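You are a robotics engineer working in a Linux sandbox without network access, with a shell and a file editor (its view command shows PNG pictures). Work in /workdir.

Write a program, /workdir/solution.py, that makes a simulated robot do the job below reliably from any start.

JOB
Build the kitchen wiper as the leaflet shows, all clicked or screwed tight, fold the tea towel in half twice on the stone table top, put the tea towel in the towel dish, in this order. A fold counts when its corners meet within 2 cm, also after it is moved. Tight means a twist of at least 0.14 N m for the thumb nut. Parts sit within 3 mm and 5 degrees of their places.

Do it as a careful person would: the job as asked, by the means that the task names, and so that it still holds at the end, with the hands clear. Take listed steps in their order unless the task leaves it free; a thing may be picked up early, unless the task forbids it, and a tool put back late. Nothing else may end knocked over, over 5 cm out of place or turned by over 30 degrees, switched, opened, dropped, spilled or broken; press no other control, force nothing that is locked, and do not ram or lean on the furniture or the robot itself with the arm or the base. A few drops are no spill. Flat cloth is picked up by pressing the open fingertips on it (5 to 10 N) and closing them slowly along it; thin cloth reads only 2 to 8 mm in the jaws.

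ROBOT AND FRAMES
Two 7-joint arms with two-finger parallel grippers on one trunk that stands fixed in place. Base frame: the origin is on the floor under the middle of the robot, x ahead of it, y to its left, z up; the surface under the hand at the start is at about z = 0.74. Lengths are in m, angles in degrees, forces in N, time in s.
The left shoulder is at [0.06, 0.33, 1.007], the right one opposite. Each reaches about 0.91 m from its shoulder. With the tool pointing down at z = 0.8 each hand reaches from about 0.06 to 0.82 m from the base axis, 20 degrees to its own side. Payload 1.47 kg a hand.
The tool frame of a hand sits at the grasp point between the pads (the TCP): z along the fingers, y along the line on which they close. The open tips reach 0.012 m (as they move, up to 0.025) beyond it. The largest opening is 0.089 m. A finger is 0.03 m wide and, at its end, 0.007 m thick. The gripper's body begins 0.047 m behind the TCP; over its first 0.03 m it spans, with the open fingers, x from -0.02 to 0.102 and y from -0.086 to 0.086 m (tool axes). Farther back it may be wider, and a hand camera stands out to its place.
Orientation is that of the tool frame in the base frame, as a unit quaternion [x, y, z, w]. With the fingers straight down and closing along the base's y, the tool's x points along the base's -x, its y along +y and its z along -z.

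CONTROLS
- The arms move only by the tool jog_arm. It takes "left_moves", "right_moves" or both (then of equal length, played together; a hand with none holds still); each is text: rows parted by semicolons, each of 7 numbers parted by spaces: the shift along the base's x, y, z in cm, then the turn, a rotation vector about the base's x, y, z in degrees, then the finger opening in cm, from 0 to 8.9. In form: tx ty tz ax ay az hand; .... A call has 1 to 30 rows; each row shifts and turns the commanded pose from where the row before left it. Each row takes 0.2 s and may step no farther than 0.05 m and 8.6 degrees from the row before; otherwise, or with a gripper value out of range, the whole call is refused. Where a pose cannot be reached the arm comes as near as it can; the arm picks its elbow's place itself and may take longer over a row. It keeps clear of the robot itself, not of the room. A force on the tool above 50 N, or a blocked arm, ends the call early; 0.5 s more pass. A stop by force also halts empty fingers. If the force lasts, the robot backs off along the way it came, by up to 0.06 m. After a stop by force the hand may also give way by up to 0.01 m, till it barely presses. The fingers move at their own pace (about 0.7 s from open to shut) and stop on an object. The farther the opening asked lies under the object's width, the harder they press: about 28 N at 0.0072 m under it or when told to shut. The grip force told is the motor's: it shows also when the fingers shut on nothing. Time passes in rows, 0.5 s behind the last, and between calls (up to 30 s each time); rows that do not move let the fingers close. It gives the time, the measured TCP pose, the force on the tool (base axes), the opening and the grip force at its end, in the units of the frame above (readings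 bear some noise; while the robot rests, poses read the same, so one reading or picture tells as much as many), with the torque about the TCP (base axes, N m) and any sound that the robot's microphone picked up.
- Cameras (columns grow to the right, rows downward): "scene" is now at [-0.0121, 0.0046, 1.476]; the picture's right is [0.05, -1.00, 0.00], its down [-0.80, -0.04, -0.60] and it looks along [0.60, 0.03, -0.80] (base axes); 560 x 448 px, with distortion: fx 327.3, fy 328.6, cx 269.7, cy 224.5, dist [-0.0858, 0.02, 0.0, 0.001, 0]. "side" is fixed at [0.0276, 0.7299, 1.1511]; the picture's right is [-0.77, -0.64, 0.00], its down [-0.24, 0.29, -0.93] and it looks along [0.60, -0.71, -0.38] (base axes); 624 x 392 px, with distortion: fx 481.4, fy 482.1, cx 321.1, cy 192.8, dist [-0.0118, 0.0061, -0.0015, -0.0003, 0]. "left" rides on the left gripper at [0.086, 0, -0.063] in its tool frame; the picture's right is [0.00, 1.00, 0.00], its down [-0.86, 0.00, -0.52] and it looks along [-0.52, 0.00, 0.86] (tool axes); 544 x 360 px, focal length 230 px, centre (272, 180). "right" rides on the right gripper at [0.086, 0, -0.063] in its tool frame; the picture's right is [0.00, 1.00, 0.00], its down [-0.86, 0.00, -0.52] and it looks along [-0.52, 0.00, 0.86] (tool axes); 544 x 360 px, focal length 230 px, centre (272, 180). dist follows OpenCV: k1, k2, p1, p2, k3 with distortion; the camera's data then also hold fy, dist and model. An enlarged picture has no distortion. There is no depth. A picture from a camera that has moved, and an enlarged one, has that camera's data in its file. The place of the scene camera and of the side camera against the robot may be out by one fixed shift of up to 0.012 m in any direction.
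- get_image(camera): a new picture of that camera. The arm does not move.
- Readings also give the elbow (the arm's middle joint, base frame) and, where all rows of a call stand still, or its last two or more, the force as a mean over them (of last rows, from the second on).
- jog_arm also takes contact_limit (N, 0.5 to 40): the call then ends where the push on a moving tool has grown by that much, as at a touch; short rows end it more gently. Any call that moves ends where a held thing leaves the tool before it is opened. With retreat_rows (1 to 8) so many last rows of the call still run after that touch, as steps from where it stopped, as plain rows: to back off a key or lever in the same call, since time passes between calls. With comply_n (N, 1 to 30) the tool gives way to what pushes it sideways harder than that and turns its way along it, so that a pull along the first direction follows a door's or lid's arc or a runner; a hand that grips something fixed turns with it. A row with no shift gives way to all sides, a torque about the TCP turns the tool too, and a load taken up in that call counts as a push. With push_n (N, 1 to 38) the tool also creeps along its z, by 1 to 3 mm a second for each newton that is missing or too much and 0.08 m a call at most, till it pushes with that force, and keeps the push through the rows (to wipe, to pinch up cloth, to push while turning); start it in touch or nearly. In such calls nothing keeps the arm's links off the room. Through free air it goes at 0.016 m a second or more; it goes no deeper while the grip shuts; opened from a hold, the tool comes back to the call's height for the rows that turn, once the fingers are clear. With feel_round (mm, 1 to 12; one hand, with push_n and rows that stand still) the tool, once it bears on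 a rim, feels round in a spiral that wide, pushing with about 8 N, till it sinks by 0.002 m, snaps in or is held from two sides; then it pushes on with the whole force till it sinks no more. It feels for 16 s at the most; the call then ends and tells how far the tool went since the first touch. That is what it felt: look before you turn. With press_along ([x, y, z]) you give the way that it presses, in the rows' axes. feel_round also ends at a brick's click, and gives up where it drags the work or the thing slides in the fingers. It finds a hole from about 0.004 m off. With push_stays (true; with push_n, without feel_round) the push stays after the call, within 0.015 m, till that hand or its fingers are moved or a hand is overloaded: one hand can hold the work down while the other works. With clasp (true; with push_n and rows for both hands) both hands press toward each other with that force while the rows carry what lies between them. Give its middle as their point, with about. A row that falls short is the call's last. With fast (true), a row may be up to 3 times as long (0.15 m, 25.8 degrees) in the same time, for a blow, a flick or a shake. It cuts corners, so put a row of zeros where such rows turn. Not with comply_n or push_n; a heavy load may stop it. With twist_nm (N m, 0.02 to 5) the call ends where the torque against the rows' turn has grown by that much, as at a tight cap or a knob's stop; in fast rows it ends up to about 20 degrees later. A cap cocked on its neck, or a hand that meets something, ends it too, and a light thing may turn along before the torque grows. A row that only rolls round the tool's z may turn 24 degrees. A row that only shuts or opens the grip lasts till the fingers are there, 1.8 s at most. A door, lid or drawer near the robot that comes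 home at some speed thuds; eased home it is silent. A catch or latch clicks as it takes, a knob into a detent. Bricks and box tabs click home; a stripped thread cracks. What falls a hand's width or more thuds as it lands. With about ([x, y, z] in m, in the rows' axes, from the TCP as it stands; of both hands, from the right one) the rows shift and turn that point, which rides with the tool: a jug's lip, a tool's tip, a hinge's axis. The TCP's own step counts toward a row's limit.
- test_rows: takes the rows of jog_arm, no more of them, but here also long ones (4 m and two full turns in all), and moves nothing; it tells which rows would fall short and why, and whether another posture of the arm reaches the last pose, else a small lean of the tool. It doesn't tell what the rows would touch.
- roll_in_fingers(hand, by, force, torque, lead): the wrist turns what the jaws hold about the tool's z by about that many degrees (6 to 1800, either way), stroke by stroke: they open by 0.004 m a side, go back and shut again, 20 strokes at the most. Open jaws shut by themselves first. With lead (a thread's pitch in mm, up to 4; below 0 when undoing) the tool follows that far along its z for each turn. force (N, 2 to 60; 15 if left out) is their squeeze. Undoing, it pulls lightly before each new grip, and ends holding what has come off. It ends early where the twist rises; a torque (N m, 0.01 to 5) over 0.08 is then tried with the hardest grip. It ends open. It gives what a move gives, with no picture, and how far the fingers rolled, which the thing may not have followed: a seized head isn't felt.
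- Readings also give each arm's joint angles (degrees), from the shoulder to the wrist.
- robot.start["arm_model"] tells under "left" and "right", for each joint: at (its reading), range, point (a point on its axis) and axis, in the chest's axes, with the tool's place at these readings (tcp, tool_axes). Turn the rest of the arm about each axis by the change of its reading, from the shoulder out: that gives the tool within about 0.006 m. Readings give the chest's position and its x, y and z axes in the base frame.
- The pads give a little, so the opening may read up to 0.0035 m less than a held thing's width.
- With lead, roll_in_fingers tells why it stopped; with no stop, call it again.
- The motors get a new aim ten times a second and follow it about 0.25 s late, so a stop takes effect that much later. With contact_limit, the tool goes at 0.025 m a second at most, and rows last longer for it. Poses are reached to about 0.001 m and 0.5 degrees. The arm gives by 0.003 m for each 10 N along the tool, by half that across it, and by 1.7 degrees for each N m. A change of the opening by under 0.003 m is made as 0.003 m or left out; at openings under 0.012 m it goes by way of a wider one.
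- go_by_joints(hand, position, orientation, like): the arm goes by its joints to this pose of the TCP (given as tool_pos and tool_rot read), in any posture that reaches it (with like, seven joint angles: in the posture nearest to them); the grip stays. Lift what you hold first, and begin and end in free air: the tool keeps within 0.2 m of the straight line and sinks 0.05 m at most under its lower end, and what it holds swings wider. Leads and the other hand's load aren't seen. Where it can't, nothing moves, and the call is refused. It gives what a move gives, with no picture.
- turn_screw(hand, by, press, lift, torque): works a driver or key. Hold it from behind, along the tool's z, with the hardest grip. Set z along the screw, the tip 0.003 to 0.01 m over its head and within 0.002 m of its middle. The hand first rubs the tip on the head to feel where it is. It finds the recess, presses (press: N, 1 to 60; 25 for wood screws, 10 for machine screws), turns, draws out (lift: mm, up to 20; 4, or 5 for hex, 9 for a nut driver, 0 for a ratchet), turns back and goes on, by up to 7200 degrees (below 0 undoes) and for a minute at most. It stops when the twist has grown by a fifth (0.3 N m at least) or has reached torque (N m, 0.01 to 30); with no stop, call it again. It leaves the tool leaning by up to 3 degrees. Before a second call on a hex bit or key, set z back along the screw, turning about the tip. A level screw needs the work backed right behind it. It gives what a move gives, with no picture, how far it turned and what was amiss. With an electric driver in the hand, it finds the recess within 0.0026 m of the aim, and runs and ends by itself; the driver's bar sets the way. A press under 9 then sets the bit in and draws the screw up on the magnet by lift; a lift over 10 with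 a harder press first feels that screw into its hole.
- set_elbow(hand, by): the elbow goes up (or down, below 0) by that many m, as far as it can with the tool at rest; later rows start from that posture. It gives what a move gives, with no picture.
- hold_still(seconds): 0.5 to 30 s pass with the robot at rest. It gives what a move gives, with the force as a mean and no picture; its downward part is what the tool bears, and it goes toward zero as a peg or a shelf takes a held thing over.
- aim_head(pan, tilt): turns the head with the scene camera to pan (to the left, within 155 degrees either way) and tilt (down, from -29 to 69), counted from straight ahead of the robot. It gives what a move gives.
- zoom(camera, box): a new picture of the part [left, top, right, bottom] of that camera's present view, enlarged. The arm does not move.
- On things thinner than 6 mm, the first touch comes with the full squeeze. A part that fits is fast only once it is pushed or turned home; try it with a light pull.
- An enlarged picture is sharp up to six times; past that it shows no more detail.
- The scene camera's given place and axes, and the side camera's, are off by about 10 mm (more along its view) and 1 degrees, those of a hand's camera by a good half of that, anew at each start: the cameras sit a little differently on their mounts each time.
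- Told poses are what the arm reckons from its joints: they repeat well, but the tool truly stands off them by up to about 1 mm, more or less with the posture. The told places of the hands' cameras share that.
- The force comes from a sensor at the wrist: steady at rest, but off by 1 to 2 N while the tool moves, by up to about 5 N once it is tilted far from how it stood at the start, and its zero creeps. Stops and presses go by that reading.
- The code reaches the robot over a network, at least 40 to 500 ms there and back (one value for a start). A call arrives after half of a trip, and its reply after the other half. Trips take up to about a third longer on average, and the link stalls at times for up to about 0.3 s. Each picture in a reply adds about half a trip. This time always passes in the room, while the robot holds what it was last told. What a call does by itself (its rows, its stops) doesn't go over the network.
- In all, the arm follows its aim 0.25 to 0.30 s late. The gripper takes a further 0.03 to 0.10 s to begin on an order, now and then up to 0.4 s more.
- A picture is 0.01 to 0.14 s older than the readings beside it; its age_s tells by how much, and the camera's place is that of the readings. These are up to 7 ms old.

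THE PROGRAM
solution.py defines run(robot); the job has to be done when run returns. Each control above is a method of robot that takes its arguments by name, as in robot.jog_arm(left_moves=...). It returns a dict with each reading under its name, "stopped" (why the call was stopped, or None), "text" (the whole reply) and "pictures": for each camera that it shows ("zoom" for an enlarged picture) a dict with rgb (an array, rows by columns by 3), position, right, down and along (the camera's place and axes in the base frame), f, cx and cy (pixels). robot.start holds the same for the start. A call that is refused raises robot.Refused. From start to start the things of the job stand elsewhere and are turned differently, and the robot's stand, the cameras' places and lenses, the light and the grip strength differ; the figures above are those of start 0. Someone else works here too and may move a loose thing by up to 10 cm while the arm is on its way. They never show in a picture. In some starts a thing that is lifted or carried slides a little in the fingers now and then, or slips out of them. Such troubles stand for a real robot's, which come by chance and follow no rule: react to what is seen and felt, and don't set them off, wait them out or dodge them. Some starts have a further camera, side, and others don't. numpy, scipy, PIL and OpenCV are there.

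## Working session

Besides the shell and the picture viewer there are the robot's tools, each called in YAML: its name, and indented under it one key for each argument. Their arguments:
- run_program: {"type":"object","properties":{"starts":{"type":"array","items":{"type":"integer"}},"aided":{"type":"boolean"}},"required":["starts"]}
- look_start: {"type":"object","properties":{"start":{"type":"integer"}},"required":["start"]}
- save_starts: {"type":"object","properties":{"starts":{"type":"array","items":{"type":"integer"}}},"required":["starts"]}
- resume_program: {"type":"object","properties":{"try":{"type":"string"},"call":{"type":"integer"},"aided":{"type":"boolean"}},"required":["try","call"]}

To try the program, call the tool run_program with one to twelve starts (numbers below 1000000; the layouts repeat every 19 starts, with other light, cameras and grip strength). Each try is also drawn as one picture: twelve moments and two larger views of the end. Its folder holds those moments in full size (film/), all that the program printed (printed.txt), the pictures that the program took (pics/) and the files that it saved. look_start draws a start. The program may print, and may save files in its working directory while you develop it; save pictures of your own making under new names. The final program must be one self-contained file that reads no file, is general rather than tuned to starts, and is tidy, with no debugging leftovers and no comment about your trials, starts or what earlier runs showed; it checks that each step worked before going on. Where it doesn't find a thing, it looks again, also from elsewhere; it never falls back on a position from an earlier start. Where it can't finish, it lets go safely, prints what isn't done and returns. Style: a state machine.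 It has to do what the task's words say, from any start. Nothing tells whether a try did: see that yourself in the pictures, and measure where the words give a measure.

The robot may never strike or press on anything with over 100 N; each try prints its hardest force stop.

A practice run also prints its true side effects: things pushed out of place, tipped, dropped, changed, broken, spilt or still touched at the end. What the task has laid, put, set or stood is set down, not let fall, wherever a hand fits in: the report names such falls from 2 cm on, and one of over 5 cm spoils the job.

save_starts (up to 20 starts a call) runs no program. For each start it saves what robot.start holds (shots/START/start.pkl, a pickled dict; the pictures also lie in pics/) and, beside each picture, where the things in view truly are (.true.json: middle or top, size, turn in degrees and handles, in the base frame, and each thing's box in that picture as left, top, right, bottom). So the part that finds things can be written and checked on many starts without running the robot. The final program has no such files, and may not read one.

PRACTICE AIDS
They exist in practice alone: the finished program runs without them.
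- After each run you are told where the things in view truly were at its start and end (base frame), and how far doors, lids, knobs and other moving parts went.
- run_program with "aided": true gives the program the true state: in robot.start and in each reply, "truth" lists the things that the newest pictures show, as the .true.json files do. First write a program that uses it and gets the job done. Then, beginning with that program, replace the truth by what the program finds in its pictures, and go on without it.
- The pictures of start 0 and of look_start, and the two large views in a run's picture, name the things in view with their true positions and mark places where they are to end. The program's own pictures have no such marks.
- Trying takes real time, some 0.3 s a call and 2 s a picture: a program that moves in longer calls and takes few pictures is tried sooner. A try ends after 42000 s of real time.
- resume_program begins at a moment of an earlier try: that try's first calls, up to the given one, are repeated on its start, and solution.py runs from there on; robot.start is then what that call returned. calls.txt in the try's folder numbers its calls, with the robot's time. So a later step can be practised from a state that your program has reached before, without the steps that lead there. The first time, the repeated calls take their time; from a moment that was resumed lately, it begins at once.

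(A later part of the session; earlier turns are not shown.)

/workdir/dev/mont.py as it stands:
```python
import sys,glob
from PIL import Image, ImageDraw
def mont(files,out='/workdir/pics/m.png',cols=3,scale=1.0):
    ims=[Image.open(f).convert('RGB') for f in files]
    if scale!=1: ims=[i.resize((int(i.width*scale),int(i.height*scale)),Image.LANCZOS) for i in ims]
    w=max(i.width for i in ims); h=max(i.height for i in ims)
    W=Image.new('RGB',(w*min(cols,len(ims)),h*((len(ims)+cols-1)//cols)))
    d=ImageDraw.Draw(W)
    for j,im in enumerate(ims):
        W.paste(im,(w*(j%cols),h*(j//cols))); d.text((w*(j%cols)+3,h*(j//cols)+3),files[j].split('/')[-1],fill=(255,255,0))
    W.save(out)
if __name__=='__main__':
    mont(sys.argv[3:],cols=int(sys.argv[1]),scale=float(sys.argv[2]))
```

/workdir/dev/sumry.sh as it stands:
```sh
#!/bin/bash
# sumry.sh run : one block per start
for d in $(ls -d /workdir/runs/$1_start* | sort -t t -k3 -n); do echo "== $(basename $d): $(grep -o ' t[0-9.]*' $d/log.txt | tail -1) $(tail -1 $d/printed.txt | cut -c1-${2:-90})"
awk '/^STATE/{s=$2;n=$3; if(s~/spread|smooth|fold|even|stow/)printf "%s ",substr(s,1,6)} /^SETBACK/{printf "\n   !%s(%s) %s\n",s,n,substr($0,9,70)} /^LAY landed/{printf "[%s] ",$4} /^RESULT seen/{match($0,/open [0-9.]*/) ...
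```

run_program:
  starts: [5,6,9,10,11,12,16,20,21,23,32,33]
  aided: true

```text
start 5: the program ran to its end; ended at 732 s after 392 calls; force stops 0; side effects: wiper button3 on the floor; picture: runs/067_start5/film.png
truly, at the start (base frame, m): wiper head middle [0.446, 0.073, 0.757], turned -94.0 degrees; rubber strip middle [0.345, -0.047, 0.746], turned -75.0 degrees; clamp bar middle [0.598, 0.036, 0.744], turned -81.0 degrees; wiper handle middle [0.428, 0.288, 0.754], turned -88.0 degrees; black button middle [0.367, 0.421, 0.745], turned -46.0 degrees; black button middle [0.341, 0.124, 0.745], turned -37.0 degrees; black button middle [0.694, 0.105, 0.745], turned -165.0 degrees; black button middle [0.59, 0.402, 0.745], turned 100.0 degrees; thumb nut middle [0.66, 0.146, 0.746], turned -90.0 degrees; thumb nut middle [0.637, 0.356, 0.746], turned -6.0 degrees; grip pad middle [0.51, 0.056, 0.745], turned 51.0 degrees; grip pad middle [0.68, 0.033, 0.745], turned -161.0 degrees; hanging eyelet middle [0.55, 0.412, 0.749], turned 122.0 degrees; tea towel middle [0.612, -0.17, 0.754], its own corners [[0.564, -0.081, 0.741], [0.553, -0.192, 0.744], [0.633, -0.351, 0.741], [0.732, -0.162, 0.741]], 42% lying open; stone table top top [0.64, -0.05, 0.74], turned -90.0 degrees; towel dish top [0.6, -0.483, 0.744], turned -89.0 degrees
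truly, at the end (base frame, m): wiper head middle [0.412, 0.114, 0.757], turned -89.0 degrees; rubber strip middle [0.408, 0.114, 0.753], turned -89.0 degrees; clamp bar middle [0.412, 0.114, 0.755], turned -89.0 degrees; wiper handle middle [0.428, 0.288, 0.754], turned -88.0 degrees; black button middle [0.413, 0.046, 0.765], turned -96.0 degrees; black button middle [0.411, 0.182, 0.765], turned -16.0 degrees; black button middle [0.285, 0.198, 0.008], turned -87.0 degrees; black button middle [0.41, 0.222, 0.765], turned 81.0 degrees; thumb nut middle [0.66, 0.146, 0.746], turned -90.0 degrees; thumb nut middle [0.637, 0.356, 0.746], turned -6.0 degrees; grip pad middle [0.51, 0.056, 0.745], turned 51.0 degrees; grip pad middle [0.68, 0.033, 0.745], turned -161.0 degrees; hanging eyelet middle [0.55, 0.412, 0.749], turned 122.0 degrees; tea towel middle [0.612, -0.17, 0.754], its own corners [[0.564, -0.081, 0.741], [0.553, -0.192, 0.744], [0.633, -0.351, 0.741], [0.732, -0.162, 0.741]], 42% lying open; stone table top top [0.64, -0.05, 0.74], turned -90.0 degrees; towel dish top [0.6, -0.483, 0.744], turned -89.0 degrees
Setback in FIT_PART: the black button slipped out of the fingers.
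Setback in TAKE_PART: the black button is no longer where it was.
Setback in TAKE_PART: the black button is no longer where it was.
Setback in FIND_ON_WORK: a black button is missing.
Setback in TAKE_PART: the black button is no longer where it was.
Setback in TAKE_PART: the black button is no longer where it was.
Setback in FIND_ON_WORK: a black button is missing.
Setback in TAKE_PART: the black button is no longer where it was.
Not done: fitting the black button, fitting the wiper handle, fitting the thumb nut, fitting the thumb nut, fitting the grip pad, fitting the grip pad, fitting the hanging eyelet, the first fold, the second fold, putting the tea towel in its dish.

start 6: the program ran to its end; ended at 1399 s after 888 calls; force stops 0; side effects: none; picture: runs/067_start6/film.png
truly, at the start (base frame, m): wiper head middle [0.381, 0.098, 0.757], turned 94.0 degrees; rubber strip middle [0.311, 0.15, 0.746], turned -90.0 degrees; clamp bar middle [0.536, 0.048, 0.744], turned 89.0 degrees; wiper handle middle [0.462, 0.379, 0.754], turned -92.0 degrees; black button middle [0.578, 0.269, 0.745], turned -177.0 degrees; black button middle [0.315, 0.471, 0.745], turned 37.0 degrees; black button middle [0.312, 0.308, 0.745], turned 93.0 degrees; black button middle [0.659, 0.348, 0.745], turned -73.0 degrees; thumb nut middle [0.661, 0.491, 0.746], turned 47.0 degrees; thumb nut middle [0.298, 0.386, 0.746], turned -62.0 degrees; grip pad middle [0.251, 0.221, 0.745], turned -22.0 degrees; grip pad middle [0.521, 0.232, 0.745], turned 87.0 degrees; hanging eyelet middle [0.622, 0.299, 0.749], turned 33.0 degrees; tea towel middle [0.495, -0.135, 0.755], its own corners [[0.447, -0.034, 0.741], [0.415, -0.105, 0.741], [0.559, -0.286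, 0.741], [0.616, -0.106, 0.741]], 41% lying open; stone table top top [0.59, 0.0, 0.74], turned -90.0 degrees; towel dish top [0.483, -0.445, 0.744], turned -84.0 degrees
truly, at the end (base frame, m): wiper head middle [0.39, 0.43, 0.757], turned 164.0 degrees; rubber strip middle [0.389, 0.427, 0.753], turned -16.0 degrees; clamp bar middle [0.39, 0.43, 0.755], turned 164.0 degrees; wiper handle middle [0.415, 0.52, 0.755], turned -15.0 degrees; black button middle [0.455, 0.412, 0.765], turned -142.0 degrees; black button middle [0.494, 0.401, 0.765], turned 30.0 degrees; black button middle [0.324, 0.449, 0.765], turned 147.0 degrees; black button middle [0.286, 0.46, 0.765], turned -59.0 degrees; thumb nut middle [0.413, 0.424, 0.77], turned 73.0 degrees; thumb nut middle [0.367, 0.437, 0.77], turned -34.0 degrees; grip pad middle [0.427, 0.563, 0.769], turned 52.0 degrees; grip pad middle [0.417, 0.528, 0.769], turned 142.0 degrees; hanging eyelet middle [0.439, 0.609, 0.756], turned 74.0 degrees; tea towel middle [0.481, -0.44, 0.748], its own corners [[0.396, -0.379, 0.746], [0.399, -0.379, 0.745], [0.394, -0.386, 0.75], [0.393, -0.389, 0.748]], 27% lying open; stone table top top [0.59, 0.0, 0.74], turned -90.0 degrees; towel dish top [0.483, -0.445, 0.744], turned -84.0 degrees
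Setback in FIT_PART: the grip pad does not go on.
The wiper is built, and the folded tea towel lies in its dish.

start 9: the program ran to its end; ended at 1808 s after 915 calls; force stops 0; side effects: none; picture: runs/067_start9/film.png
truly, at the start (base frame, m): wiper head middle [0.526, -0.05, 0.757], turned -93.0 degrees; rubber strip middle [0.461, 0.0, 0.746], turned -90.0 degrees; clamp bar middle [0.763, -0.115, 0.744], turned 22.0 degrees; wiper handle middle [0.52, 0.289, 0.754], turned 19.0 degrees; black button middle [0.421, 0.147, 0.745], turned 153.0 degrees; black button middle [0.415, 0.192, 0.745], turned 102.0 degrees; black button middle [0.601, -0.056, 0.745], turned 106.0 degrees; black button middle [0.637, 0.082, 0.745], turned -97.0 degrees; thumb nut middle [0.741, 0.029, 0.746], turned 137.0 degrees; thumb nut middle [0.398, 0.056, 0.746], turned -14.0 degrees; grip pad middle [0.701, 0.247, 0.745], turned 154.0 degrees; grip pad middle [0.641, -0.012, 0.745], turned 147.0 degrees; hanging eyelet middle [0.761, 0.23, 0.749], turned 116.0 degrees; tea towel middle [0.645, -0.285, 0.755], its own corners [[0.597, -0.184, 0.741], [0.565, -0.255, 0.741], [0.709, -0.436, 0.741], [0.766, -0.257, 0.741]], 41% lying open; stone table top top [0.74, -0.15, 0.74], turned -90.0 degrees; towel dish top [0.63, -0.602, 0.744], turned -74.0 degrees
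truly, at the end (base frame, m): wiper head middle [0.539, 0.37, 0.757], turned -90.0 degrees; rubber strip middle [0.535, 0.37, 0.753], turned -90.0 degrees; clamp bar middle [0.539, 0.37, 0.755], turned 90.0 degrees; wiper handle middle [0.633, 0.37, 0.755], turned -90.0 degrees; black button middle [0.538, 0.302, 0.765], turned 169.0 degrees; black button middle [0.539, 0.438, 0.765], turned -179.0 degrees; black button middle [0.538, 0.262, 0.765], turned 125.0 degrees; black button middle [0.54, 0.478, 0.765], turned -57.0 degrees; thumb nut middle [0.539, 0.346, 0.77], turned 144.0 degrees; thumb nut middle [0.539, 0.394, 0.77], turned 28.0 degrees; grip pad middle [0.641, 0.37, 0.769], turned 151.0 degrees; grip pad middle [0.677, 0.37, 0.769], turned 167.0 degrees; hanging eyelet middle [0.725, 0.371, 0.756], turned -175.0 degrees; tea towel middle [0.655, -0.015, 0.745], its own corners [[0.615, -0.046, 0.741], [0.789, 0.121, 0.741], [0.469, 0.025, 0.741], [0.585, -0.186, 0.741]], 67% lying open; stone table top top [0.74, -0.15, 0.74], turned -90.0 degrees; towel dish top [0.63, -0.602, 0.744], turned -74.0 degrees
Setback in FIT_PART: the thumb nut does not sit well in the fingers.
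Setback in CHECK_PART: the hanging eyelet is not in its place.
Setback in CHECK_PART: the hanging eyelet is not in its place.
Setback in SPREAD_TOWEL: the right hand did not pinch up the towel.
Setback in SPREAD_TOWEL: the towel seems to have been moved.
TMAX
Not done: the first fold, the second fold, putting the tea towel in its dish.

start 10: the program ran to its end; ended at 621 s after 301 calls; force stops 0; side effects: none; picture: runs/067_start10/film.png
truly, at the start (base frame, m): wiper head middle [0.513, 0.099, 0.757], turned -86.0 degrees; rubber strip middle [0.376, 0.106, 0.746], turned -89.0 degrees; clamp bar middle [0.668, 0.029, 0.744], turned -108.0 degrees; wiper handle middle [0.509, 0.285, 0.754], turned -90.0 degrees; black button middle [0.52, 0.471, 0.745], turned 99.0 degrees; black button middle [0.583, 0.459, 0.745], turned 0.0 degrees; black button middle [0.445, 0.032, 0.745], turned -175.0 degrees; black button middle [0.51, 0.407, 0.745], turned 103.0 degrees; thumb nut middle [0.668, 0.264, 0.746], turned -76.0 degrees; thumb nut middle [0.651, 0.314, 0.746], turned -127.0 degrees; grip pad middle [0.582, 0.124, 0.745], turned 150.0 degrees; grip pad middle [0.571, 0.046, 0.745], turned -111.0 degrees; hanging eyelet middle [0.599, 0.179, 0.749], turned 153.0 degrees; tea towel middle [0.607, -0.177, 0.757], its own corners [[0.568, -0.083, 0.741], [0.537, -0.146, 0.744], [0.67, -0.309, 0.741], [0.725, -0.161, 0.741]], 33% lying open; stone table top top [0.69, -0.05, 0.74], turned -90.0 degrees; towel dish top [0.664, -0.504, 0.744], turned -104.0 degrees
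truly, at the end (base frame, m): wiper head middle [0.399, 0.099, 0.757], turned 90.0 degrees; rubber strip middle [0.394, 0.099, 0.753], turned -90.0 degrees; clamp bar middle [0.565, 0.103, 0.753], turned -89.0 degrees; wiper handle middle [0.509, 0.285, 0.754], turned -90.0 degrees; black button middle [0.52, 0.471, 0.745], turned 99.0 degrees; black button middle [0.583, 0.459, 0.745], turned 0.0 degrees; black button middle [0.445, 0.032, 0.745], turned -175.0 degrees; black button middle [0.51, 0.407, 0.745], turned 103.0 degrees; thumb nut middle [0.668, 0.264, 0.746], turned -76.0 degrees; thumb nut middle [0.651, 0.314, 0.746], turned -127.0 degrees; grip pad middle [0.584, 0.124, 0.745], turned 150.0 degrees; grip pad middle [0.573, 0.046, 0.745], turned -111.0 degrees; hanging eyelet middle [0.599, 0.179, 0.749], turned 153.0 degrees; tea towel middle [0.607, -0.177, 0.757], its own corners [[0.568, -0.083, 0.741], [0.537, -0.146, 0.744], [0.67, -0.309, 0.741], [0.725, -0.161, 0.741]], 33% lying open; stone table top top [0.69, -0.05, 0.74], turned -90.0 degrees; towel dish top [0.664, -0.504, 0.744], turned -104.0 degrees
Setback in FIT_PART: the clamp bar slipped out of the fingers.
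Setback in TAKE_PART: the fingers met something on their way to the clamp bar.
Setback in TAKE_PART: the fingers met something on their way to the clamp bar.
Setback in TAKE_PART: the fingers met something on their way to the clamp bar.
Setback in TAKE_PART: the fingers met something on their way to the clamp bar.
Setback in TAKE_PART: the fingers met something on their way to the clamp bar.
Setback in TAKE_PART: the fingers met something on their way to the clamp bar.
Not done: fitting the clamp bar, fitting the black button, fitting the black button, fitting the black button, fitting the black button, fitting the wiper handle, fitting the thumb nut, fitting the thumb nut, fitting the grip pad, fitting the grip pad, fitting the hanging eyelet, the first fold, the second fold, putting the tea towel in its dish.

start 11: the program ran to its end; ended at 1260 s after 776 calls; force stops 2, the hardest at 56 N; side effects: none; picture: runs/067_start11/film.png
truly, at the start (base frame, m): wiper head middle [0.376, 0.017, 0.757], turned -92.0 degrees; rubber strip middle [0.296, 0.163, 0.746], turned -101.0 degrees; clamp bar middle [0.604, 0.166, 0.744], turned -65.0 degrees; wiper handle middle [0.409, 0.383, 0.754], turned -101.0 degrees; black button middle [0.472, 0.532, 0.745], turned -167.0 degrees; black button middle [0.414, 0.467, 0.745], turned -115.0 degrees; black button middle [0.511, 0.061, 0.745], turned -73.0 degrees; black button middle [0.492, 0.16, 0.745], turned -23.0 degrees; thumb nut middle [0.636, 0.345, 0.746], turned -17.0 degrees; thumb nut middle [0.599, 0.395, 0.746], turned 157.0 degrees; grip pad middle [0.46, -0.01, 0.745], turned -85.0 degrees; grip pad middle [0.466, 0.115, 0.745], turned -112.0 degrees; hanging eyelet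 middle [0.39, 0.168, 0.749], turned 163.0 degrees; tea towel middle [0.507, -0.131, 0.755], its own corners [[0.47, -0.039, 0.741], [0.431, -0.129, 0.744], [0.569, -0.274, 0.741], [0.628, -0.093, 0.741]], 38% lying open; stone table top top [0.59, 0.0, 0.74], turned -90.0 degrees; towel dish top [0.476, -0.46, 0.744], turned -110.0 degrees
truly, at the end (base frame, m): wiper head middle [0.392, 0.536, 0.757], turned 43.0 degrees; rubber strip middle [0.388, 0.539, 0.753], turned -137.0 degrees; clamp bar middle [0.391, 0.536, 0.755], turned 43.0 degrees; wiper handle middle [0.458, 0.47, 0.755], turned -135.0 degrees; black button middle [0.313, 0.462, 0.765], turned -83.0 degrees; black button middle [0.47, 0.61, 0.765], turned -52.0 degrees; black button middle [0.441, 0.583, 0.765], turned 55.0 degrees; black button middle [0.342, 0.49, 0.765], turned 102.0 degrees; thumb nut middle [0.409, 0.553, 0.77], turned 22.0 degrees; thumb nut middle [0.374, 0.52, 0.77], turned 180.0 degrees; grip pad middle [0.464, 0.464, 0.769], turned -40.0 degrees; grip pad middle [0.489, 0.439, 0.769], turned -78.0 degrees; hanging eyelet middle [0.523, 0.405, 0.756], turned -157.0 degrees; tea towel middle [0.474, -0.457, 0.748], its own corners [[0.401, -0.381, 0.747], [0.404, -0.382, 0.745], [0.406, -0.379, 0.748], [0.399, -0.389, 0.749]], 27% lying open; stone table top top [0.59, 0.0, 0.74], turned -90.0 degrees; towel dish top [0.476, -0.46, 0.744], turned -110.0 degrees
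Setback in FIT_PART: the black button did not get where it was carried.
Setback in SMOOTH_TOWEL: the left hand did not get where it was sent.
The wiper is built, and the folded tea towel lies in its dish.

start 12: the program ran to its end; ended at 1193 s after 769 calls; force stops 0; side effects: none; picture: runs/067_start12/film.png
truly, at the start (base frame, m): wiper head middle [0.472, -0.028, 0.757], turned -91.0 degrees; rubber strip middle [0.385, -0.005, 0.746], turned -87.0 degrees; clamp bar middle [0.578, 0.091, 0.744], turned -97.0 degrees; wiper handle middle [0.505, 0.287, 0.754], turned -87.0 degrees; black button middle [0.535, 0.357, 0.745], turned 157.0 degrees; black button middle [0.457, 0.438, 0.745], turned 96.0 degrees; black button middle [0.365, 0.194, 0.745], turned -179.0 degrees; black button middle [0.441, 0.4, 0.745], turned 10.0 degrees; thumb nut middle [0.765, 0.315, 0.746], turned -172.0 degrees; thumb nut middle [0.54, 0.397, 0.746], turned -106.0 degrees; grip pad middle [0.667, 0.0, 0.745], turned 113.0 degrees; grip pad middle [0.731, 0.224, 0.745], turned -150.0 degrees; hanging eyelet middle [0.665, 0.274, 0.749], turned 126.0 degrees; tea towel middle [0.583, -0.149, 0.756], its own corners [[0.557, -0.076, 0.741], [0.534, -0.114, 0.769], [0.641, -0.301, 0.741], [0.683, -0.105, 0.741]], 37% lying open; stone table top top [0.69, -0.05, 0.74], turned -90.0 degrees; towel dish top [0.555, -0.493, 0.744], turned -86.0 degrees
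truly, at the end (base frame, m): wiper head middle [0.475, 0.387, 0.757], turned -1.0 degrees; rubber strip middle [0.475, 0.383, 0.753], turned -1.0 degrees; clamp bar middle [0.475, 0.387, 0.755], turned -1.0 degrees; wiper handle middle [0.475, 0.48, 0.755], turned 0.0 degrees; black button middle [0.543, 0.385, 0.765], turned -165.0 degrees; black button middle [0.583, 0.384, 0.765], turned 124.0 degrees; black button middle [0.407, 0.388, 0.765], turned -101.0 degrees; black button middle [0.367, 0.389, 0.765], turned 58.0 degrees; thumb nut middle [0.499, 0.386, 0.77], turned -123.0 degrees; thumb nut middle [0.451, 0.387, 0.77], turned -65.0 degrees; grip pad middle [0.475, 0.524, 0.769], turned -167.0 degrees; grip pad middle [0.475, 0.488, 0.769], turned -89.0 degrees; hanging eyelet middle [0.475, 0.572, 0.756], turned -168.0 degrees; tea towel middle [0.552, -0.489, 0.748], its own corners [[0.468, -0.427, 0.748], [0.472, -0.426, 0.746], [0.467, -0.429, 0.75], [0.465, -0.432, 0.748]], 27% lying open; stone table top top [0.69, -0.05, 0.74], turned -90.0 degrees; towel dish top [0.555, -0.493, 0.744], turned -86.0 degrees
The wiper is built, and the folded tea towel lies in its dish.

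start 16: the program ran to its end; ended at 1411 s after 813 calls; force stops 0; side effects: none; picture: runs/067_start16/film.png
truly, at the start (base frame, m): wiper head middle [0.45, 0.135, 0.757], turned -90.0 degrees; rubber strip middle [0.38, 0.081, 0.746], turned -83.0 degrees; clamp bar middle [0.63, 0.113, 0.744], turned -94.0 degrees; wiper handle middle [0.503, 0.353, 0.754], turned -90.0 degrees; black button middle [0.355, 0.54, 0.745], turned -107.0 degrees; black button middle [0.357, 0.403, 0.745], turned 57.0 degrees; black button middle [0.556, 0.456, 0.745], turned 22.0 degrees; black button middle [0.388, 0.476, 0.745], turned 69.0 degrees; thumb nut middle [0.349, 0.28, 0.746], turned 142.0 degrees; thumb nut middle [0.514, 0.075, 0.746], turned 85.0 degrees; grip pad middle [0.621, -0.039, 0.745], turned 74.0 degrees; grip pad middle [0.562, 0.107, 0.745], turned 92.0 degrees; hanging eyelet middle [0.559, 0.222, 0.749], turned 80.0 degrees; tea towel middle [0.545, -0.135, 0.755], its own corners [[0.497, -0.034, 0.741], [0.465, -0.105, 0.741], [0.609, -0.286, 0.741], [0.666, -0.107, 0.741]], 41% lying open; stone table top top [0.64, 0.0, 0.74], turned -90.0 degrees; towel dish top [0.495, -0.45, 0.744], turned -111.0 degrees
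truly, at the end (base frame, m): wiper head middle [0.442, 0.43, 0.757], turned -15.0 degrees; rubber strip middle [0.44, 0.426, 0.753], turned -15.0 degrees; clamp bar middle [0.441, 0.43, 0.755], turned -15.0 degrees; wiper handle middle [0.466, 0.521, 0.755], turned -15.0 degrees; black button middle [0.546, 0.402, 0.765], turned -91.0 degrees; black button middle [0.376, 0.448, 0.765], turned 102.0 degrees; black button middle [0.337, 0.458, 0.765], turned 77.0 degrees; black button middle [0.507, 0.412, 0.765], turned 93.0 degrees; thumb nut middle [0.465, 0.424, 0.77], turned -175.0 degrees; thumb nut middle [0.418, 0.436, 0.77], turned 170.0 degrees; grip pad middle [0.478, 0.563, 0.769], turned 150.0 degrees; grip pad middle [0.468, 0.528, 0.769], turned 156.0 degrees; hanging eyelet middle [0.49, 0.61, 0.756], turned 137.0 degrees; tea towel middle [0.495, -0.446, 0.748], its own corners [[0.425, -0.367, 0.747], [0.428, -0.369, 0.745], [0.425, -0.369, 0.749], [0.421, -0.375, 0.748]], 27% lying open; stone table top top [0.64, 0.0, 0.74], turned -90.0 degrees; towel dish top [0.495, -0.45, 0.744], turned -111.0 degrees
Setback in TAKE_PART: the fingers met something on their way to the clamp bar.
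The wiper is built, and the folded tea towel lies in its dish.

start 20: the program ran to its end; ended at 1453 s after 834 calls; force stops 0; side effects: none; picture: runs/067_start20/film.png
truly, at the start (base frame, m): wiper head middle [0.579, 0.058, 0.757], turned -89.0 degrees; rubber strip middle [0.491, 0.081, 0.746], turned -91.0 degrees; clamp bar middle [0.764, 0.085, 0.744], turned 93.0 degrees; wiper handle middle [0.609, 0.285, 0.754], turned -90.0 degrees; black button middle [0.568, 0.351, 0.745], turned 80.0 degrees; black button middle [0.687, 0.19, 0.745], turned -49.0 degrees; black button middle [0.67, 0.437, 0.745], turned 49.0 degrees; black button middle [0.529, 0.427, 0.745], turned -136.0 degrees; thumb nut middle [0.712, -0.081, 0.746], turned -93.0 degrees; thumb nut middle [0.577, 0.416, 0.746], turned -127.0 degrees; grip pad middle [0.761, 0.407, 0.745], turned -36.0 degrees; grip pad middle [0.67, 0.031, 0.745], turned -132.0 degrees; hanging eyelet middle [0.652, 0.11, 0.749], turned -34.0 degrees; tea towel middle [0.695, -0.185, 0.755], its own corners [[0.647, -0.084, 0.741], [0.615, -0.155, 0.741], [0.759, -0.336, 0.741], [0.816, -0.157, 0.741]], 41% lying open; stone table top top [0.79, -0.05, 0.74], turned -90.0 degrees; towel dish top [0.683, -0.497, 0.744], turned -88.0 degrees
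truly, at the end (base frame, m): wiper head middle [0.59, 0.566, 0.757], turned -2.0 degrees; rubber strip middle [0.59, 0.57, 0.753], turned 178.0 degrees; clamp bar middle [0.59, 0.566, 0.755], turned 178.0 degrees; wiper handle middle [0.59, 0.472, 0.755], turned 180.0 degrees; black button middle [0.522, 0.568, 0.765], turned 148.0 degrees; black button middle [0.658, 0.564, 0.765], turned 19.0 degrees; black button middle [0.482, 0.57, 0.765], turned 107.0 degrees; black button middle [0.698, 0.563, 0.765], turned -98.0 degrees; thumb nut middle [0.566, 0.567, 0.77], turned -55.0 degrees; thumb nut middle [0.614, 0.565, 0.77], turned -146.0 degrees; grip pad middle [0.59, 0.428, 0.769], turned -57.0 degrees; grip pad middle [0.59, 0.464, 0.769], turned -132.0 degrees; hanging eyelet middle [0.59, 0.38, 0.756], turned -55.0 degrees; tea towel middle [0.683, -0.5, 0.748], its own corners [[0.593, -0.447, 0.751], [0.591, -0.449, 0.75], [0.595, -0.445, 0.747], [0.599, -0.446, 0.745]], 27% lying open; stone table top top [0.79, -0.05, 0.74], turned -90.0 degrees; towel dish top [0.683, -0.497, 0.744], turned -88.0 degrees
The wiper is built, and the folded tea towel lies in its dish.

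start 21: the program ran to its end; ended at 2075 s after 1040 calls; force stops 0; side effects: none; picture: runs/067_start21/film.png
truly, at the start (base frame, m): wiper head middle [0.484, 0.056, 0.757], turned 83.0 degrees; rubber strip middle [0.411, 0.1, 0.746], turned -90.0 degrees; clamp bar middle [0.644, 0.098, 0.744], turned 95.0 degrees; wiper handle middle [0.502, 0.311, 0.754], turned -68.0 degrees; black button middle [0.343, 0.094, 0.745], turned 74.0 degrees; black button middle [0.417, 0.409, 0.745], turned -90.0 degrees; black button middle [0.667, 0.333, 0.745], turned 48.0 degrees; black button middle [0.608, 0.424, 0.745], turned 166.0 degrees; thumb nut middle [0.6, 0.47, 0.746], turned -180.0 degrees; thumb nut middle [0.352, 0.207, 0.746], turned -111.0 degrees; grip pad middle [0.655, 0.256, 0.745], turned -149.0 degrees; grip pad middle [0.577, 0.009, 0.745], turned 168.0 degrees; hanging eyelet middle [0.563, 0.517, 0.749], turned -21.0 degrees; tea towel middle [0.595, -0.185, 0.755], its own corners [[0.547, -0.084, 0.741], [0.515, -0.155, 0.741], [0.659, -0.336, 0.741], [0.716, -0.156, 0.741]], 41% lying open; stone table top top [0.69, -0.05, 0.74], turned -90.0 degrees; towel dish top [0.608, -0.492, 0.744], turned -104.0 degrees
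truly, at the end (base frame, m): wiper head middle [0.638, 0.549, 0.757], turned 178.0 degrees; rubber strip middle [0.638, 0.552, 0.753], turned 178.0 degrees; clamp bar middle [0.638, 0.549, 0.755], turned 178.0 degrees; wiper handle middle [0.638, 0.455, 0.755], turned -180.0 degrees; black button middle [0.706, 0.546, 0.765], turned 171.0 degrees; black button middle [0.746, 0.545, 0.765], turned -53.0 degrees; black button middle [0.57, 0.551, 0.765], turned 116.0 degrees; black button middle [0.53, 0.553, 0.765], turned -125.0 degrees; thumb nut middle [0.614, 0.55, 0.77], turned 110.0 degrees; thumb nut middle [0.662, 0.548, 0.77], turned -101.0 degrees; grip pad middle [0.638, 0.411, 0.769], turned 169.0 degrees; grip pad middle [0.638, 0.447, 0.769], turned 157.0 degrees; hanging eyelet middle [0.638, 0.363, 0.756], turned -92.0 degrees; tea towel middle [0.527, -0.001, 0.743], its own corners [[0.573, -0.172, 0.741], [0.575, -0.171, 0.744], [0.576, 0.173, 0.743], [0.576, 0.169, 0.741]], 49% lying open; stone table top top [0.69, -0.05, 0.74], turned -90.0 degrees; towel dish top [0.608, -0.492, 0.744], turned -104.0 degrees
Setback in CHECK_PART: the thumb nut is not in its place.
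Setback in CHECK_PART: the wiper is no longer where it was.
Setback in CHECK_PART: the wiper is no longer where it was.
Setback in CHECK_PART: the hanging eyelet is not in its place.
Setback in SPREAD_TOWEL: the left hand did not pinch up the towel.
Setback in FOLD_CROSSWISE: the fingers gathered only the upper layer of the towel.
TMAX
Not done: the first fold, the second fold, putting the tea towel in its dish.

start 23: the program ran to its end; ended at 1652 s after 893 calls; force stops 0; side effects: none; picture: runs/067_start23/film.png
truly, at the start (base frame, m): wiper head middle [0.558, 0.114, 0.757], turned -83.0 degrees; rubber strip middle [0.426, 0.118, 0.746], turned -89.0 degrees; clamp bar middle [0.715, 0.242, 0.744], turned 83.0 degrees; wiper handle middle [0.553, 0.381, 0.754], turned -79.0 degrees; black button middle [0.572, 0.474, 0.745], turned 122.0 degrees; black button middle [0.578, 0.556, 0.745], turned 140.0 degrees; black button middle [0.473, 0.282, 0.745], turned -49.0 degrees; black button middle [0.816, 0.242, 0.745], turned 91.0 degrees; thumb nut middle [0.778, 0.163, 0.746], turned 134.0 degrees; thumb nut middle [0.641, 0.157, 0.746], turned -105.0 degrees; grip pad middle [0.721, 0.058, 0.745], turned 46.0 degrees; grip pad middle [0.641, -0.015, 0.745], turned 100.0 degrees; hanging eyelet middle [0.532, 0.555, 0.749], turned 177.0 degrees; tea towel middle [0.654, -0.125, 0.755], its own corners [[0.601, -0.039, 0.741], [0.57, -0.086, 0.741], [0.709, -0.267, 0.741], [0.703, -0.142, 0.759]], 38% lying open; stone table top top [0.74, 0.0, 0.74], turned -90.0 degrees; towel dish top [0.697, -0.456, 0.744], turned -106.0 degrees
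truly, at the end (base frame, m): wiper head middle [0.599, 0.504, 0.757], turned -121.0 degrees; rubber strip middle [0.603, 0.502, 0.753], turned 59.0 degrees; clamp bar middle [0.599, 0.504, 0.755], turned 59.0 degrees; wiper handle middle [0.518, 0.552, 0.755], turned 60.0 degrees; black button middle [0.634, 0.563, 0.765], turned 131.0 degrees; black button middle [0.544, 0.412, 0.765], turned 129.0 degrees; black button middle [0.564, 0.446, 0.765], turned -10.0 degrees; black button middle [0.655, 0.597, 0.765], turned 129.0 degrees; thumb nut middle [0.612, 0.525, 0.77], turned 168.0 degrees; thumb nut middle [0.587, 0.484, 0.77], turned -53.0 degrees; grip pad middle [0.511, 0.556, 0.769], turned 97.0 degrees; grip pad middle [0.48, 0.574, 0.769], turned 161.0 degrees; hanging eyelet middle [0.439, 0.598, 0.756], turned -173.0 degrees; tea towel middle [0.716, -0.013, 0.75], its own corners [[0.773, 0.183, 0.763], [0.682, -0.025, 0.741], [0.692, -0.201, 0.741], [0.608, -0.072, 0.741]], 35% lying open; stone table top top [0.74, 0.0, 0.74], turned -90.0 degrees; towel dish top [0.697, -0.456, 0.744], turned -106.0 degrees
Setback in FIT_PART: the black button does not go on.
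Setback in SPREAD_TOWEL: the towel seems to have been moved.
TMAX
Not done: the first fold, the second fold, putting the tea towel in its dish.

start 32: the program ran to its end; ended at 1410 s after 751 calls; force stops 0; side effects: none; picture: runs/067_start32/film.png
truly, at the start (base frame, m): wiper head middle [0.536, 0.095, 0.757], turned -95.0 degrees; rubber strip middle [0.454, 0.058, 0.746], turned -91.0 degrees; clamp bar middle [0.7, 0.147, 0.744], turned -168.0 degrees; wiper handle middle [0.557, 0.32, 0.754], turned -83.0 degrees; black button middle [0.418, 0.393, 0.745], turned 112.0 degrees; black button middle [0.73, 0.373, 0.745], turned -111.0 degrees; black button middle [0.416, 0.357, 0.745], turned -175.0 degrees; black button middle [0.621, 0.501, 0.745], turned 100.0 degrees; thumb nut middle [0.573, 0.426, 0.746], turned 149.0 degrees; thumb nut middle [0.737, 0.291, 0.746], turned 125.0 degrees; grip pad middle [0.412, 0.311, 0.745], turned 80.0 degrees; grip pad middle [0.816, 0.255, 0.745], turned 139.0 degrees; hanging eyelet middle [0.638, 0.042, 0.749], turned -109.0 degrees; tea towel middle [0.63, -0.157, 0.754], its own corners [[0.586, -0.056, 0.741], [0.545, -0.115, 0.741], [0.702, -0.298, 0.741], [0.687, -0.162, 0.767]], 40% lying open; stone table top top [0.74, -0.05, 0.74], turned -90.0 degrees; towel dish top [0.592, -0.456, 0.744], turned -92.0 degrees
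truly, at the end (base frame, m): wiper head middle [0.69, 0.384, 0.757], turned 179.0 degrees; rubber strip middle [0.69, 0.38, 0.753], turned -1.0 degrees; clamp bar middle [0.69, 0.384, 0.755], turned -1.0 degrees; wiper handle middle [0.691, 0.478, 0.755], turned 0.0 degrees; black button middle [0.758, 0.383, 0.765], turned 1.0 degrees; black button middle [0.582, 0.385, 0.765], turned 127.0 degrees; black button middle [0.622, 0.385, 0.765], turned 95.0 degrees; black button middle [0.798, 0.382, 0.765], turned -11.0 degrees; thumb nut middle [0.714, 0.383, 0.77], turned 114.0 degrees; thumb nut middle [0.666, 0.384, 0.77], turned 101.0 degrees; grip pad middle [0.691, 0.486, 0.769], turned 60.0 degrees; grip pad middle [0.691, 0.522, 0.769], turned 119.0 degrees; hanging eyelet middle [0.691, 0.571, 0.756], turned -97.0 degrees; tea towel middle [0.589, -0.453, 0.748], its own corners [[0.507, -0.387, 0.746], [0.511, -0.388, 0.745], [0.507, -0.393, 0.75], [0.504, -0.39, 0.748]], 27% lying open; stone table top top [0.74, -0.05, 0.74], turned -90.0 degrees; towel dish top [0.592, -0.456, 0.744], turned -92.0 degrees
The wiper is built, and the folded tea towel lies in its dish.

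start 33: the program ran to its end; ended at 1422 s after 943 calls; force stops 0; side effects: none; picture: runs/067_start33/film.png
truly, at the start (base frame, m): wiper head middle [0.782, 0.277, 0.757], turned -88.0 degrees; rubber strip middle [0.465, 0.025, 0.746], turned 105.0 degrees; clamp bar middle [0.723, 0.192, 0.744], turned -90.0 degrees; wiper handle middle [0.591, 0.414, 0.754], turned -81.0 degrees; black button middle [0.625, 0.271, 0.745], turned 41.0 degrees; black button middle [0.422, 0.289, 0.745], turned 121.0 degrees; black button middle [0.679, 0.501, 0.745], turned -62.0 degrees; black button middle [0.666, 0.099, 0.745], turned -141.0 degrees; thumb nut middle [0.569, 0.546, 0.746], turned 12.0 degrees; thumb nut middle [0.63, 0.199, 0.746], turned -63.0 degrees; grip pad middle [0.525, 0.201, 0.745], turned -157.0 degrees; grip pad middle [0.575, 0.278, 0.745], turned -162.0 degrees; hanging eyelet middle [0.51, 0.271, 0.749], turned -108.0 degrees; tea towel middle [0.645, -0.085, 0.755], its own corners [[0.597, 0.016, 0.741], [0.565, -0.055, 0.741], [0.709, -0.236, 0.741], [0.766, -0.057, 0.741]], 41% lying open; stone table top top [0.74, 0.05, 0.74], turned -90.0 degrees; towel dish top [0.616, -0.408, 0.744], turned -95.0 degrees
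truly, at the end (base frame, m): wiper head middle [0.48, 0.549, 0.757], turned -74.0 degrees; rubber strip middle [0.476, 0.548, 0.753], turned -75.0 degrees; clamp bar middle [0.48, 0.548, 0.755], turned -75.0 degrees; wiper handle middle [0.571, 0.574, 0.755], turned -75.0 degrees; black button middle [0.498, 0.484, 0.765], turned 67.0 degrees; black button middle [0.462, 0.615, 0.765], turned -133.0 degrees; black button middle [0.451, 0.653, 0.765], turned -36.0 degrees; black button middle [0.509, 0.445, 0.765], turned -105.0 degrees; thumb nut middle [0.474, 0.572, 0.77], turned 17.0 degrees; thumb nut middle [0.487, 0.526, 0.77], turned -33.0 degrees; grip pad middle [0.614, 0.585, 0.769], turned -123.0 degrees; grip pad middle [0.579, 0.576, 0.769], turned -135.0 degrees; hanging eyelet middle [0.66, 0.598, 0.756], turned -87.0 degrees; tea towel middle [0.614, -0.404, 0.748], its own corners [[0.537, -0.333, 0.746], [0.527, -0.347, 0.749], [0.532, -0.338, 0.747], [0.535, -0.341, 0.745]], 27% lying open; stone table top top [0.74, 0.05, 0.74], turned -90.0 degrees; towel dish top [0.616, -0.408, 0.744], turned -95.0 degrees
Setback in FIT_PART: the clamp bar slipped out of the fingers.
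Setback in TAKE_PART: the thumb nut is no longer where it was.
Setback in SPREAD_TOWEL: the right hand lost the towel.
Setback in SPREAD_TOWEL: the towel seems to have been moved.
Setback in SPREAD_TOWEL: the towel seems to have been moved.
The wiper is built, and the folded tea towel lies in its dish.
```

```bash
cd /workdir/dev; ./sumry.sh 067 40; for d in ../runs/067_*; do echo -n "$(basename $d | cut -c10-) $(stat -c %y $d/log.txt | cut -c12-16); "; done
```

```text
== 067_start5:  t732.4 Not done: fitting the black button, fitt
   !fit_part(3) the black button slipped out of the fingers
   !take_part(5) the black button is no longer where it was
   !take_part(5) the black button is no longer where it was
   !find_on_work(5) a black button is missing
   !take_part(5) the black button is no longer where it was
   !take_part(5) the black button is no longer where it was
   !find_on_work(5) a black button is missing
   !take_part(5) the black button is no longer where it was
== 067_start6:  t The wiper is built, and the folded tea t
   !fit_part(9) the grip pad does not go on
.40 spread .45 spread .62 spread .69 spread .72 spread .72 spread .70 spread .71 spread .98 smooth .98 smooth .99 smooth fold_l .50 fold_c [9] .24 stow_t [12] .24 
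== 067_start9:  t Not done: the first fold, the second fol
   !fit_part(7) the thumb nut does not sit well in the fingers
   !check_part(11) the hanging eyelet is not in its place
   !check_part(11) the hanging eyelet is not in its place
.39 spread .45 spread .58 spread .74 spread .72 spread .78 spread 
   !spread_towel(12) the right hand did not pinch up the towel
.75 spread .66 spread 
   !spread_towel(12) the towel seems to have been moved
.66 spread 
== 067_start10:  t621.2 Not done: fitting the clamp bar, fitting
   !fit_part(1) the clamp bar slipped out of the fingers
   !take_part(1) the fingers met something on their way to the clamp bar
   !take_part(1) the fingers met something on their way to the clamp bar
   !take_part(1) the fingers met something on their way to the clamp bar
   !take_part(1) the fingers met something on their way to the clamp bar
   !take_part(1) the fingers met something on their way to the clamp bar
   !take_part(1) the fingers met something on their way to the clamp bar
== 067_start11:  t The wiper is built, and the folded tea t
   !fit_part(4) the black button did not get where it was carried
.37 spread .43 spread .84 smooth 
   !smooth_towel(12) the left hand did not get where it was sent
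.84 smooth .94 smooth .98 smooth fold_l .50 fold_c [5] .24 stow_t [12] .24 
== 067_start12:  t The wiper is built, and the folded tea t
.36 spread .39 spread .87 smooth .95 spread .95 smooth .98 smooth .99 smooth fold_l .49 fold_c [7] .24 stow_t [9] .24 
== 067_start16:  t The wiper is built, and the folded tea t
   !take_part(1) the fingers met something on their way to the clamp bar
.39 spread .46 spread .78 spread .97 smooth .98 smooth .99 smooth fold_l .50 fold_c [8] .24 stow_t [10] .24 
== 067_start20:  t The wiper is built, and the folded tea t
.40 spread .46 spread .56 spread .62 spread .88 spread .97 smooth .98 smooth .99 smooth .99 smooth fold_l .50 fold_c [10] .26 stow_t [11] .26 
== 067_start21:  t Not done: the first fold, the second fol
   !check_part(7) the thumb nut is not in its place
   !check_part(7) the wiper is no longer where it was
   !check_part(7) the wiper is no longer where it was
   !check_part(11) the hanging eyelet is not in its place
.41 spread .45 spread 
   !spread_towel(12) the left hand did not pinch up the towel
.49 spread .57 spread .80 smooth .89 smooth .98 smooth .99 smooth fold_l .50 fold_c 
   !fold_crosswise(12) the fingers gathered only the upper layer of the towel
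.47 spread 
== 067_start23:  t Not done: the first fold, the second fol
   !fit_part(5) the black button does not go on
.37 spread .64 spread .64 spread .70 spread .76 spread .38 spread .37 spread 
   !spread_towel(12) the towel seems to have been moved
.39 spread .39 spread .40 spread .35 spread .35 spread .37 spread .39 spread .40 spread .33 spread 
== 067_start32:  t The wiper is built, and the folded tea t
.40 spread .40 spread .64 spread .76 spread .99 smooth .99 smooth fold_l .50 fold_c [8] .24 stow_t [9] .25 
== 067_start33:  t The wiper is built, and the folded tea t
   !fit_part(1) the clamp bar slipped out of the fingers
   !take_part(8) the thumb nut is no longer where it was
.40 spread .45 spread 
   !spread_towel(12) the right hand lost the towel
.73 spread 
   !spread_towel(12) the towel seems to have been moved
.72 spread .75 spread .79 spread 
   !spread_towel(12) the towel seems to have been moved
.79 spread .86 smooth .99 smooth .00 smooth fold_l .50 fold_c [7] .25 stow_t [17] .26 
10 00:16; 11 00:54; 12 00:51; 16 01:05; 20 01:00; 21 01:14; 23 01:00; 32 01:05; 33 01:02; 5 00:18; 6 01:03; 9 01:12; 
```

```bash
cd /workdir/dev; python3 mont.py 6 0.55 ../runs/067_start6/s0[1-9]_seen.png ../runs/067_start9/s0[1-9]_seen.png; for s in 6 9; do echo == $s; awk '/STATE find_dish/{f=1} f' ../runs/067_start$s/log.txt | grep -a -e '^RESULT' -e '  edges' -e '  lay' -e '  tug' -e '  tow' -e '  span' -e SETBACK | cut -c1-150 | sed 's/RESULT seen//; s/merits.*edges/e/' | head -32; done
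```

```text
== 6
 [ 0.515 -0.155] open 0.40/0.41 e 3 true [78, 189, 231, 184, 276, 201] top 49
  edges [(1.86, True, 0.222), (0.92, False, 0.252), (0.6, False, 0.211)]
  tug [ 0.5964 -0.1293  0.741 ] [ 0.5847 -0.0501  0.741 ]
 [ 0.522 -0.13 ] open 0.45/0.46 e 2 true [78, 250, 246, 157, 283, 204] top 45
  edges [(2.29, True, 0.257), (0.77, False, 0.225)]
  lay [ 0.555 -0.     0.747] 0 3 tried 3
  span 0.2246 0.217
 [0.503 0.027] open 0.62/0.62 e 4 true [157, 247, 306, 131, 343, 217] top 32
  edges [(1.59, True, 0.207), (1.11, False, 0.313), (0.7, False, 0.191), (0.17, False, 0.156)]
  tug [ 0.3731 -0.0116  0.741 ] [ 0.3464 -0.0871  0.741 ]
 [ 0.471 -0.012] open 0.69/0.70 e 4 true [186, 248, 321, 171, 371, 260] top 27
  edges [(1.59, True, 0.217), (1.15, False, 0.323), (0.81, False, 0.228), (0.18, False, 0.164)]
  tug [0.3578 0.0867 0.741 ] [0.3517 0.1664 0.741 ]
 [0.449 0.039] open 0.72/0.73 e 4 true [185, 247, 354, 176, 396, 251] top 28
  edges [(1.63, True, 0.217), (1.24, False, 0.359), (0.68, False, 0.189), (0.23, False, 0.21)]
  tow [ 0.5667 -0.0396  0.741 ] [ 0.4337 -0.2394  0.741 ] -54.485104951901796 0.263
 [ 0.424 -0.095] open 0.72/0.74 e 4 true [185, 248, 354, 177, 397, 250] top 27
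  edges [(1.85, True, 0.219), (1.14, False, 0.36), (0.7, False, 0.187), (0.19, False, 0.168)]
  tow [0.4757 0.0265 0.741 ] [ 0.6411 -0.0444  0.741 ] -44.738466531065825 0.142
 [ 0.516 -0.096] open 0.70/0.73 e 4 true [188, 235, 356, 170, 402, 211] top 34
  edges [(1.96, True, 0.222), (1.85, False, 0.358), (0.7, False, 0.186), (0.21, False, 0.197)]
  tow [ 0.4227 -0.1318  0.741 ] [ 0.3905 -0.0478  0.741 ] -25.575704697311906 0.062
 [ 0.492 -0.055] open 0.71/0.74 e 4 true [186, 239, 355, 171, 399, 226] top 32
  edges [(1.96, True, 0.22), (1.78, False, 0.357), (0.83, False, 0.223), (0.16, False, 0.153)]
  lay [ 0.57  -0.     0.747] -360 -138 tried 2
  span 0.3135 0.3074
 [0.513 0.007] open 0.98/0.97 e 4 true [254, 253, 355, 347, 436, 430] top 6
 [0.512 0.004] open 0.98/0.98 e 4 true [255, 253, 353, 355, 437, 434] top 7
 [0.512 0.005] open 0.99/0.98 e 4 true [255, 253, 357, 353, 440, 433] top 7
  lay [ 0.48  -0.     0.747] -180 -1 tried 0
  span 0.3132 0.31
 [0.527 0.001] open 0.50/0.52 e 2 true [2, 5, 357, 351, 356, 352] top 8
== 9
 [ 0.664 -0.306] open 0.39/0.41 e 3 true [78, 188, 231, 184, 276, 201] top 49
  edges [(1.97, True, 0.222), (0.91, False, 0.244), (0.66, False, 0.214)]
  tug [ 0.7457 -0.2795  0.741 ] [ 0.7336 -0.2004  0.741 ]
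 [ 0.672 -0.281] open 0.45/0.46 e 2 true [77, 250, 246, 158, 284, 204] top 45
  edges [(2.29, True, 0.259), (0.78, False, 0.227)]
  tow [ 0.6562 -0.2115  0.741 ] [0.589  0.0808 0.741 ] 0.0 0.047
 [ 0.612 -0.009] open 0.58/0.59 e 2 true [85, 255, 287, 177, 298, 243] top 41
  edges [(2.26, True, 0.259), (1.11, False, 0.321)]
  lay [ 0.673 -0.     0.747] 0 -10 tried 4
  span 0.2293 0.2192
 [0.631 0.019] open 0.74/0.74 e 3 true [252, 247, 301, 173, 403, 244] top 30
  edges [(1.85, True, 0.255), (0.94, False, 0.265), (0.82, False, 0.231)]
  tow [ 0.744 -0.069  0.741] [ 0.5592 -0.3054  0.741 ] -62.36130811346671 0.301
 [ 0.572 -0.16 ] open 0.72/0.75 e 3 true [255, 243, 300, 173, 401, 244] top 27
  edges [(2.09, True, 0.257), (0.87, False, 0.229), (0.78, False, 0.244)]
  lay [ 0.673 -0.     0.747] -360 -114 tried 0
  span 0.2274 0.2174
 [ 0.631 -0.005] open 0.78/0.79 e 5 true [249, 253, 309, 227, 338, 389] top 
  edges [(1.89, True, 0.255), (1.83, False, 0.316), (1.77, True, 0.25), (1.33, False, 0.258), (0.97, False, 0.272)]
  lay [ 0.673 -0.     0.747] 0 6 tried 3
SETBACK the right hand did not pinch up the towel
 [ 0.63  -0.006] open 0.75/0.76 e 6 true [249, 255, 313, 205, 327, 384] top
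  edges [(2.22, True, 0.255), (1.87, False, 0.319), (1.88, True, 0.257), (1.42, False, 0.225), (0.98, False, 0.274), (0.89, True, 0.179)]
  lay [ 0.673 -0.     0.747] 0 13 tried 2
  span 0.2229 0.2152
 [ 0.636 -0.014] open 0.66/0.67 e 3 true [241, 241, 334, 143, 162, 369] top 26
  edges [(1.9, True, 0.243), (1.04, False, 0.302), (0.64, False, 0.174)]
SETBACK the towel seems to have been moved
 [ 0.636 -0.014] open 0.66/0.67 e 3 true [241, 241, 334, 143, 162, 369] top 
```

View /workdir/pics/m.png

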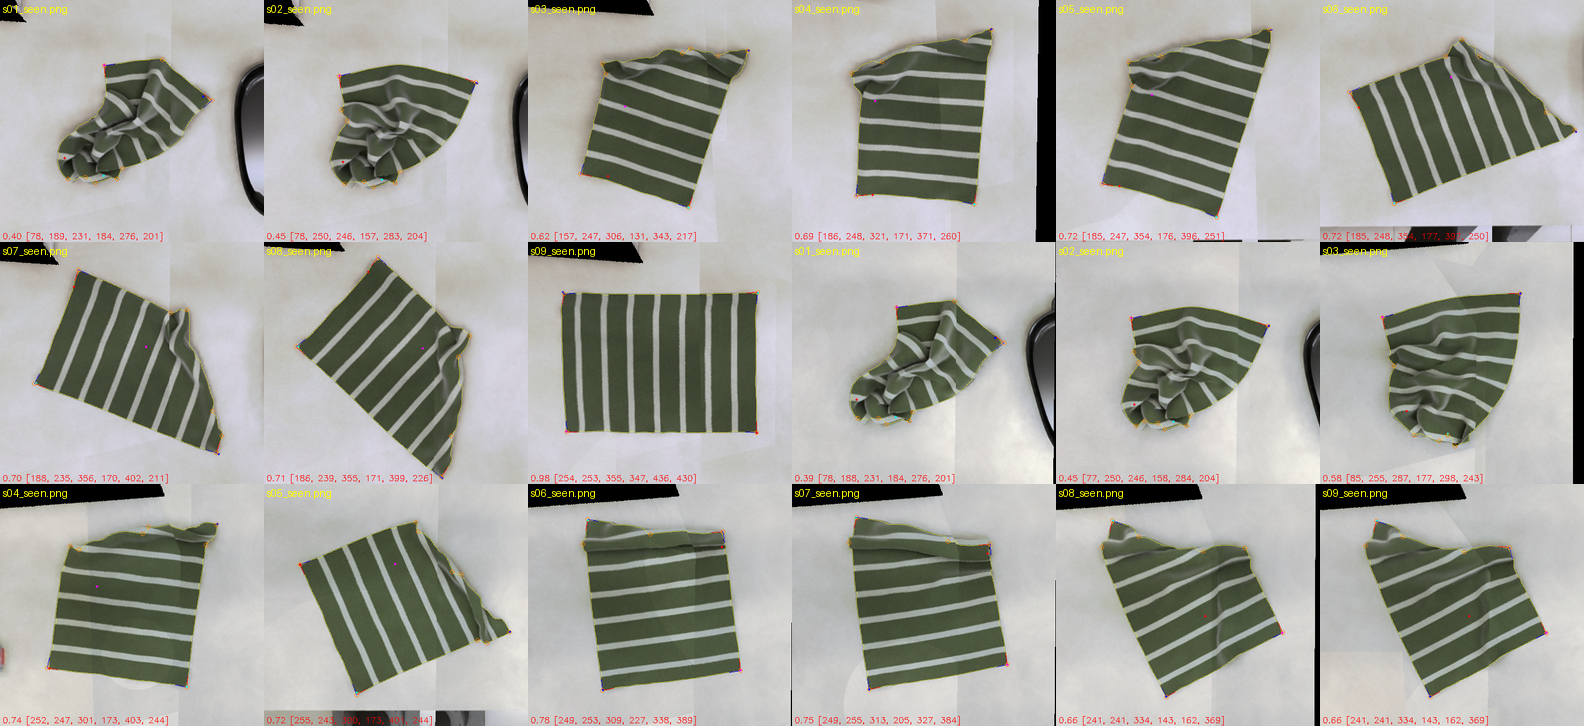

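```bash
cd /workdir/dev; cat after.py; python3 after.py 067
```

```text
# after.py run : the held edge after each spread
import sys,glob,re,numpy as np,cv2
ims=[]
for d in sorted(glob.glob(f'/workdir/runs/{sys.argv[1]}_start*'),key=lambda d:int(d.split('start')[1])):
    n=0; flag=None; st=''; g=[]
    for l in open(d+'/log.txt'):
        if l.startswith('STATE'): st=l.split()[1]
        m=re.search(r' g ([0-9.]+) ',l)
        if m: g=(g+[m.group(1)])[-2:]
        if l.startswith('  span') and st=='spread_towel': flag=l.split()[1:3]+g
        if l.startswith('RESULT seen'):
            n+=1
            if flag:
                f=sorted(glob.glob(d+'/s*_plan.npz'))[n-1]; z=np.load(f); r,c=np.nonzero(z['mask']); top=r.max(); mid=int(c.mean())
                im=np.pad(z['raw'],((200,200),(200,200),(0,0)))[top+200-85:top+200+10,mid:mid+400][::-1,::-1]
                im=cv2.resize(np.clip(im*2.0,0,255).astype(np.uint8),None,fx=1.55,fy=1.55); cv2.putText(im,'%s:%d %s'%(d.split('start')[1],n,' '.join('%.1f'%(1000*float(v)) for v in flag)),(2,142),0,0.5,(255,0,0),1); ims.append(im); flag=None
ims+=[ims[0]*0]*(-len(ims)%3)
cv2.imwrite('/workdir/pics/m.png',np.vstack([np.hstack(ims[i:i+3]) for i in range(0,len(ims),3)])[...,::-1])
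```

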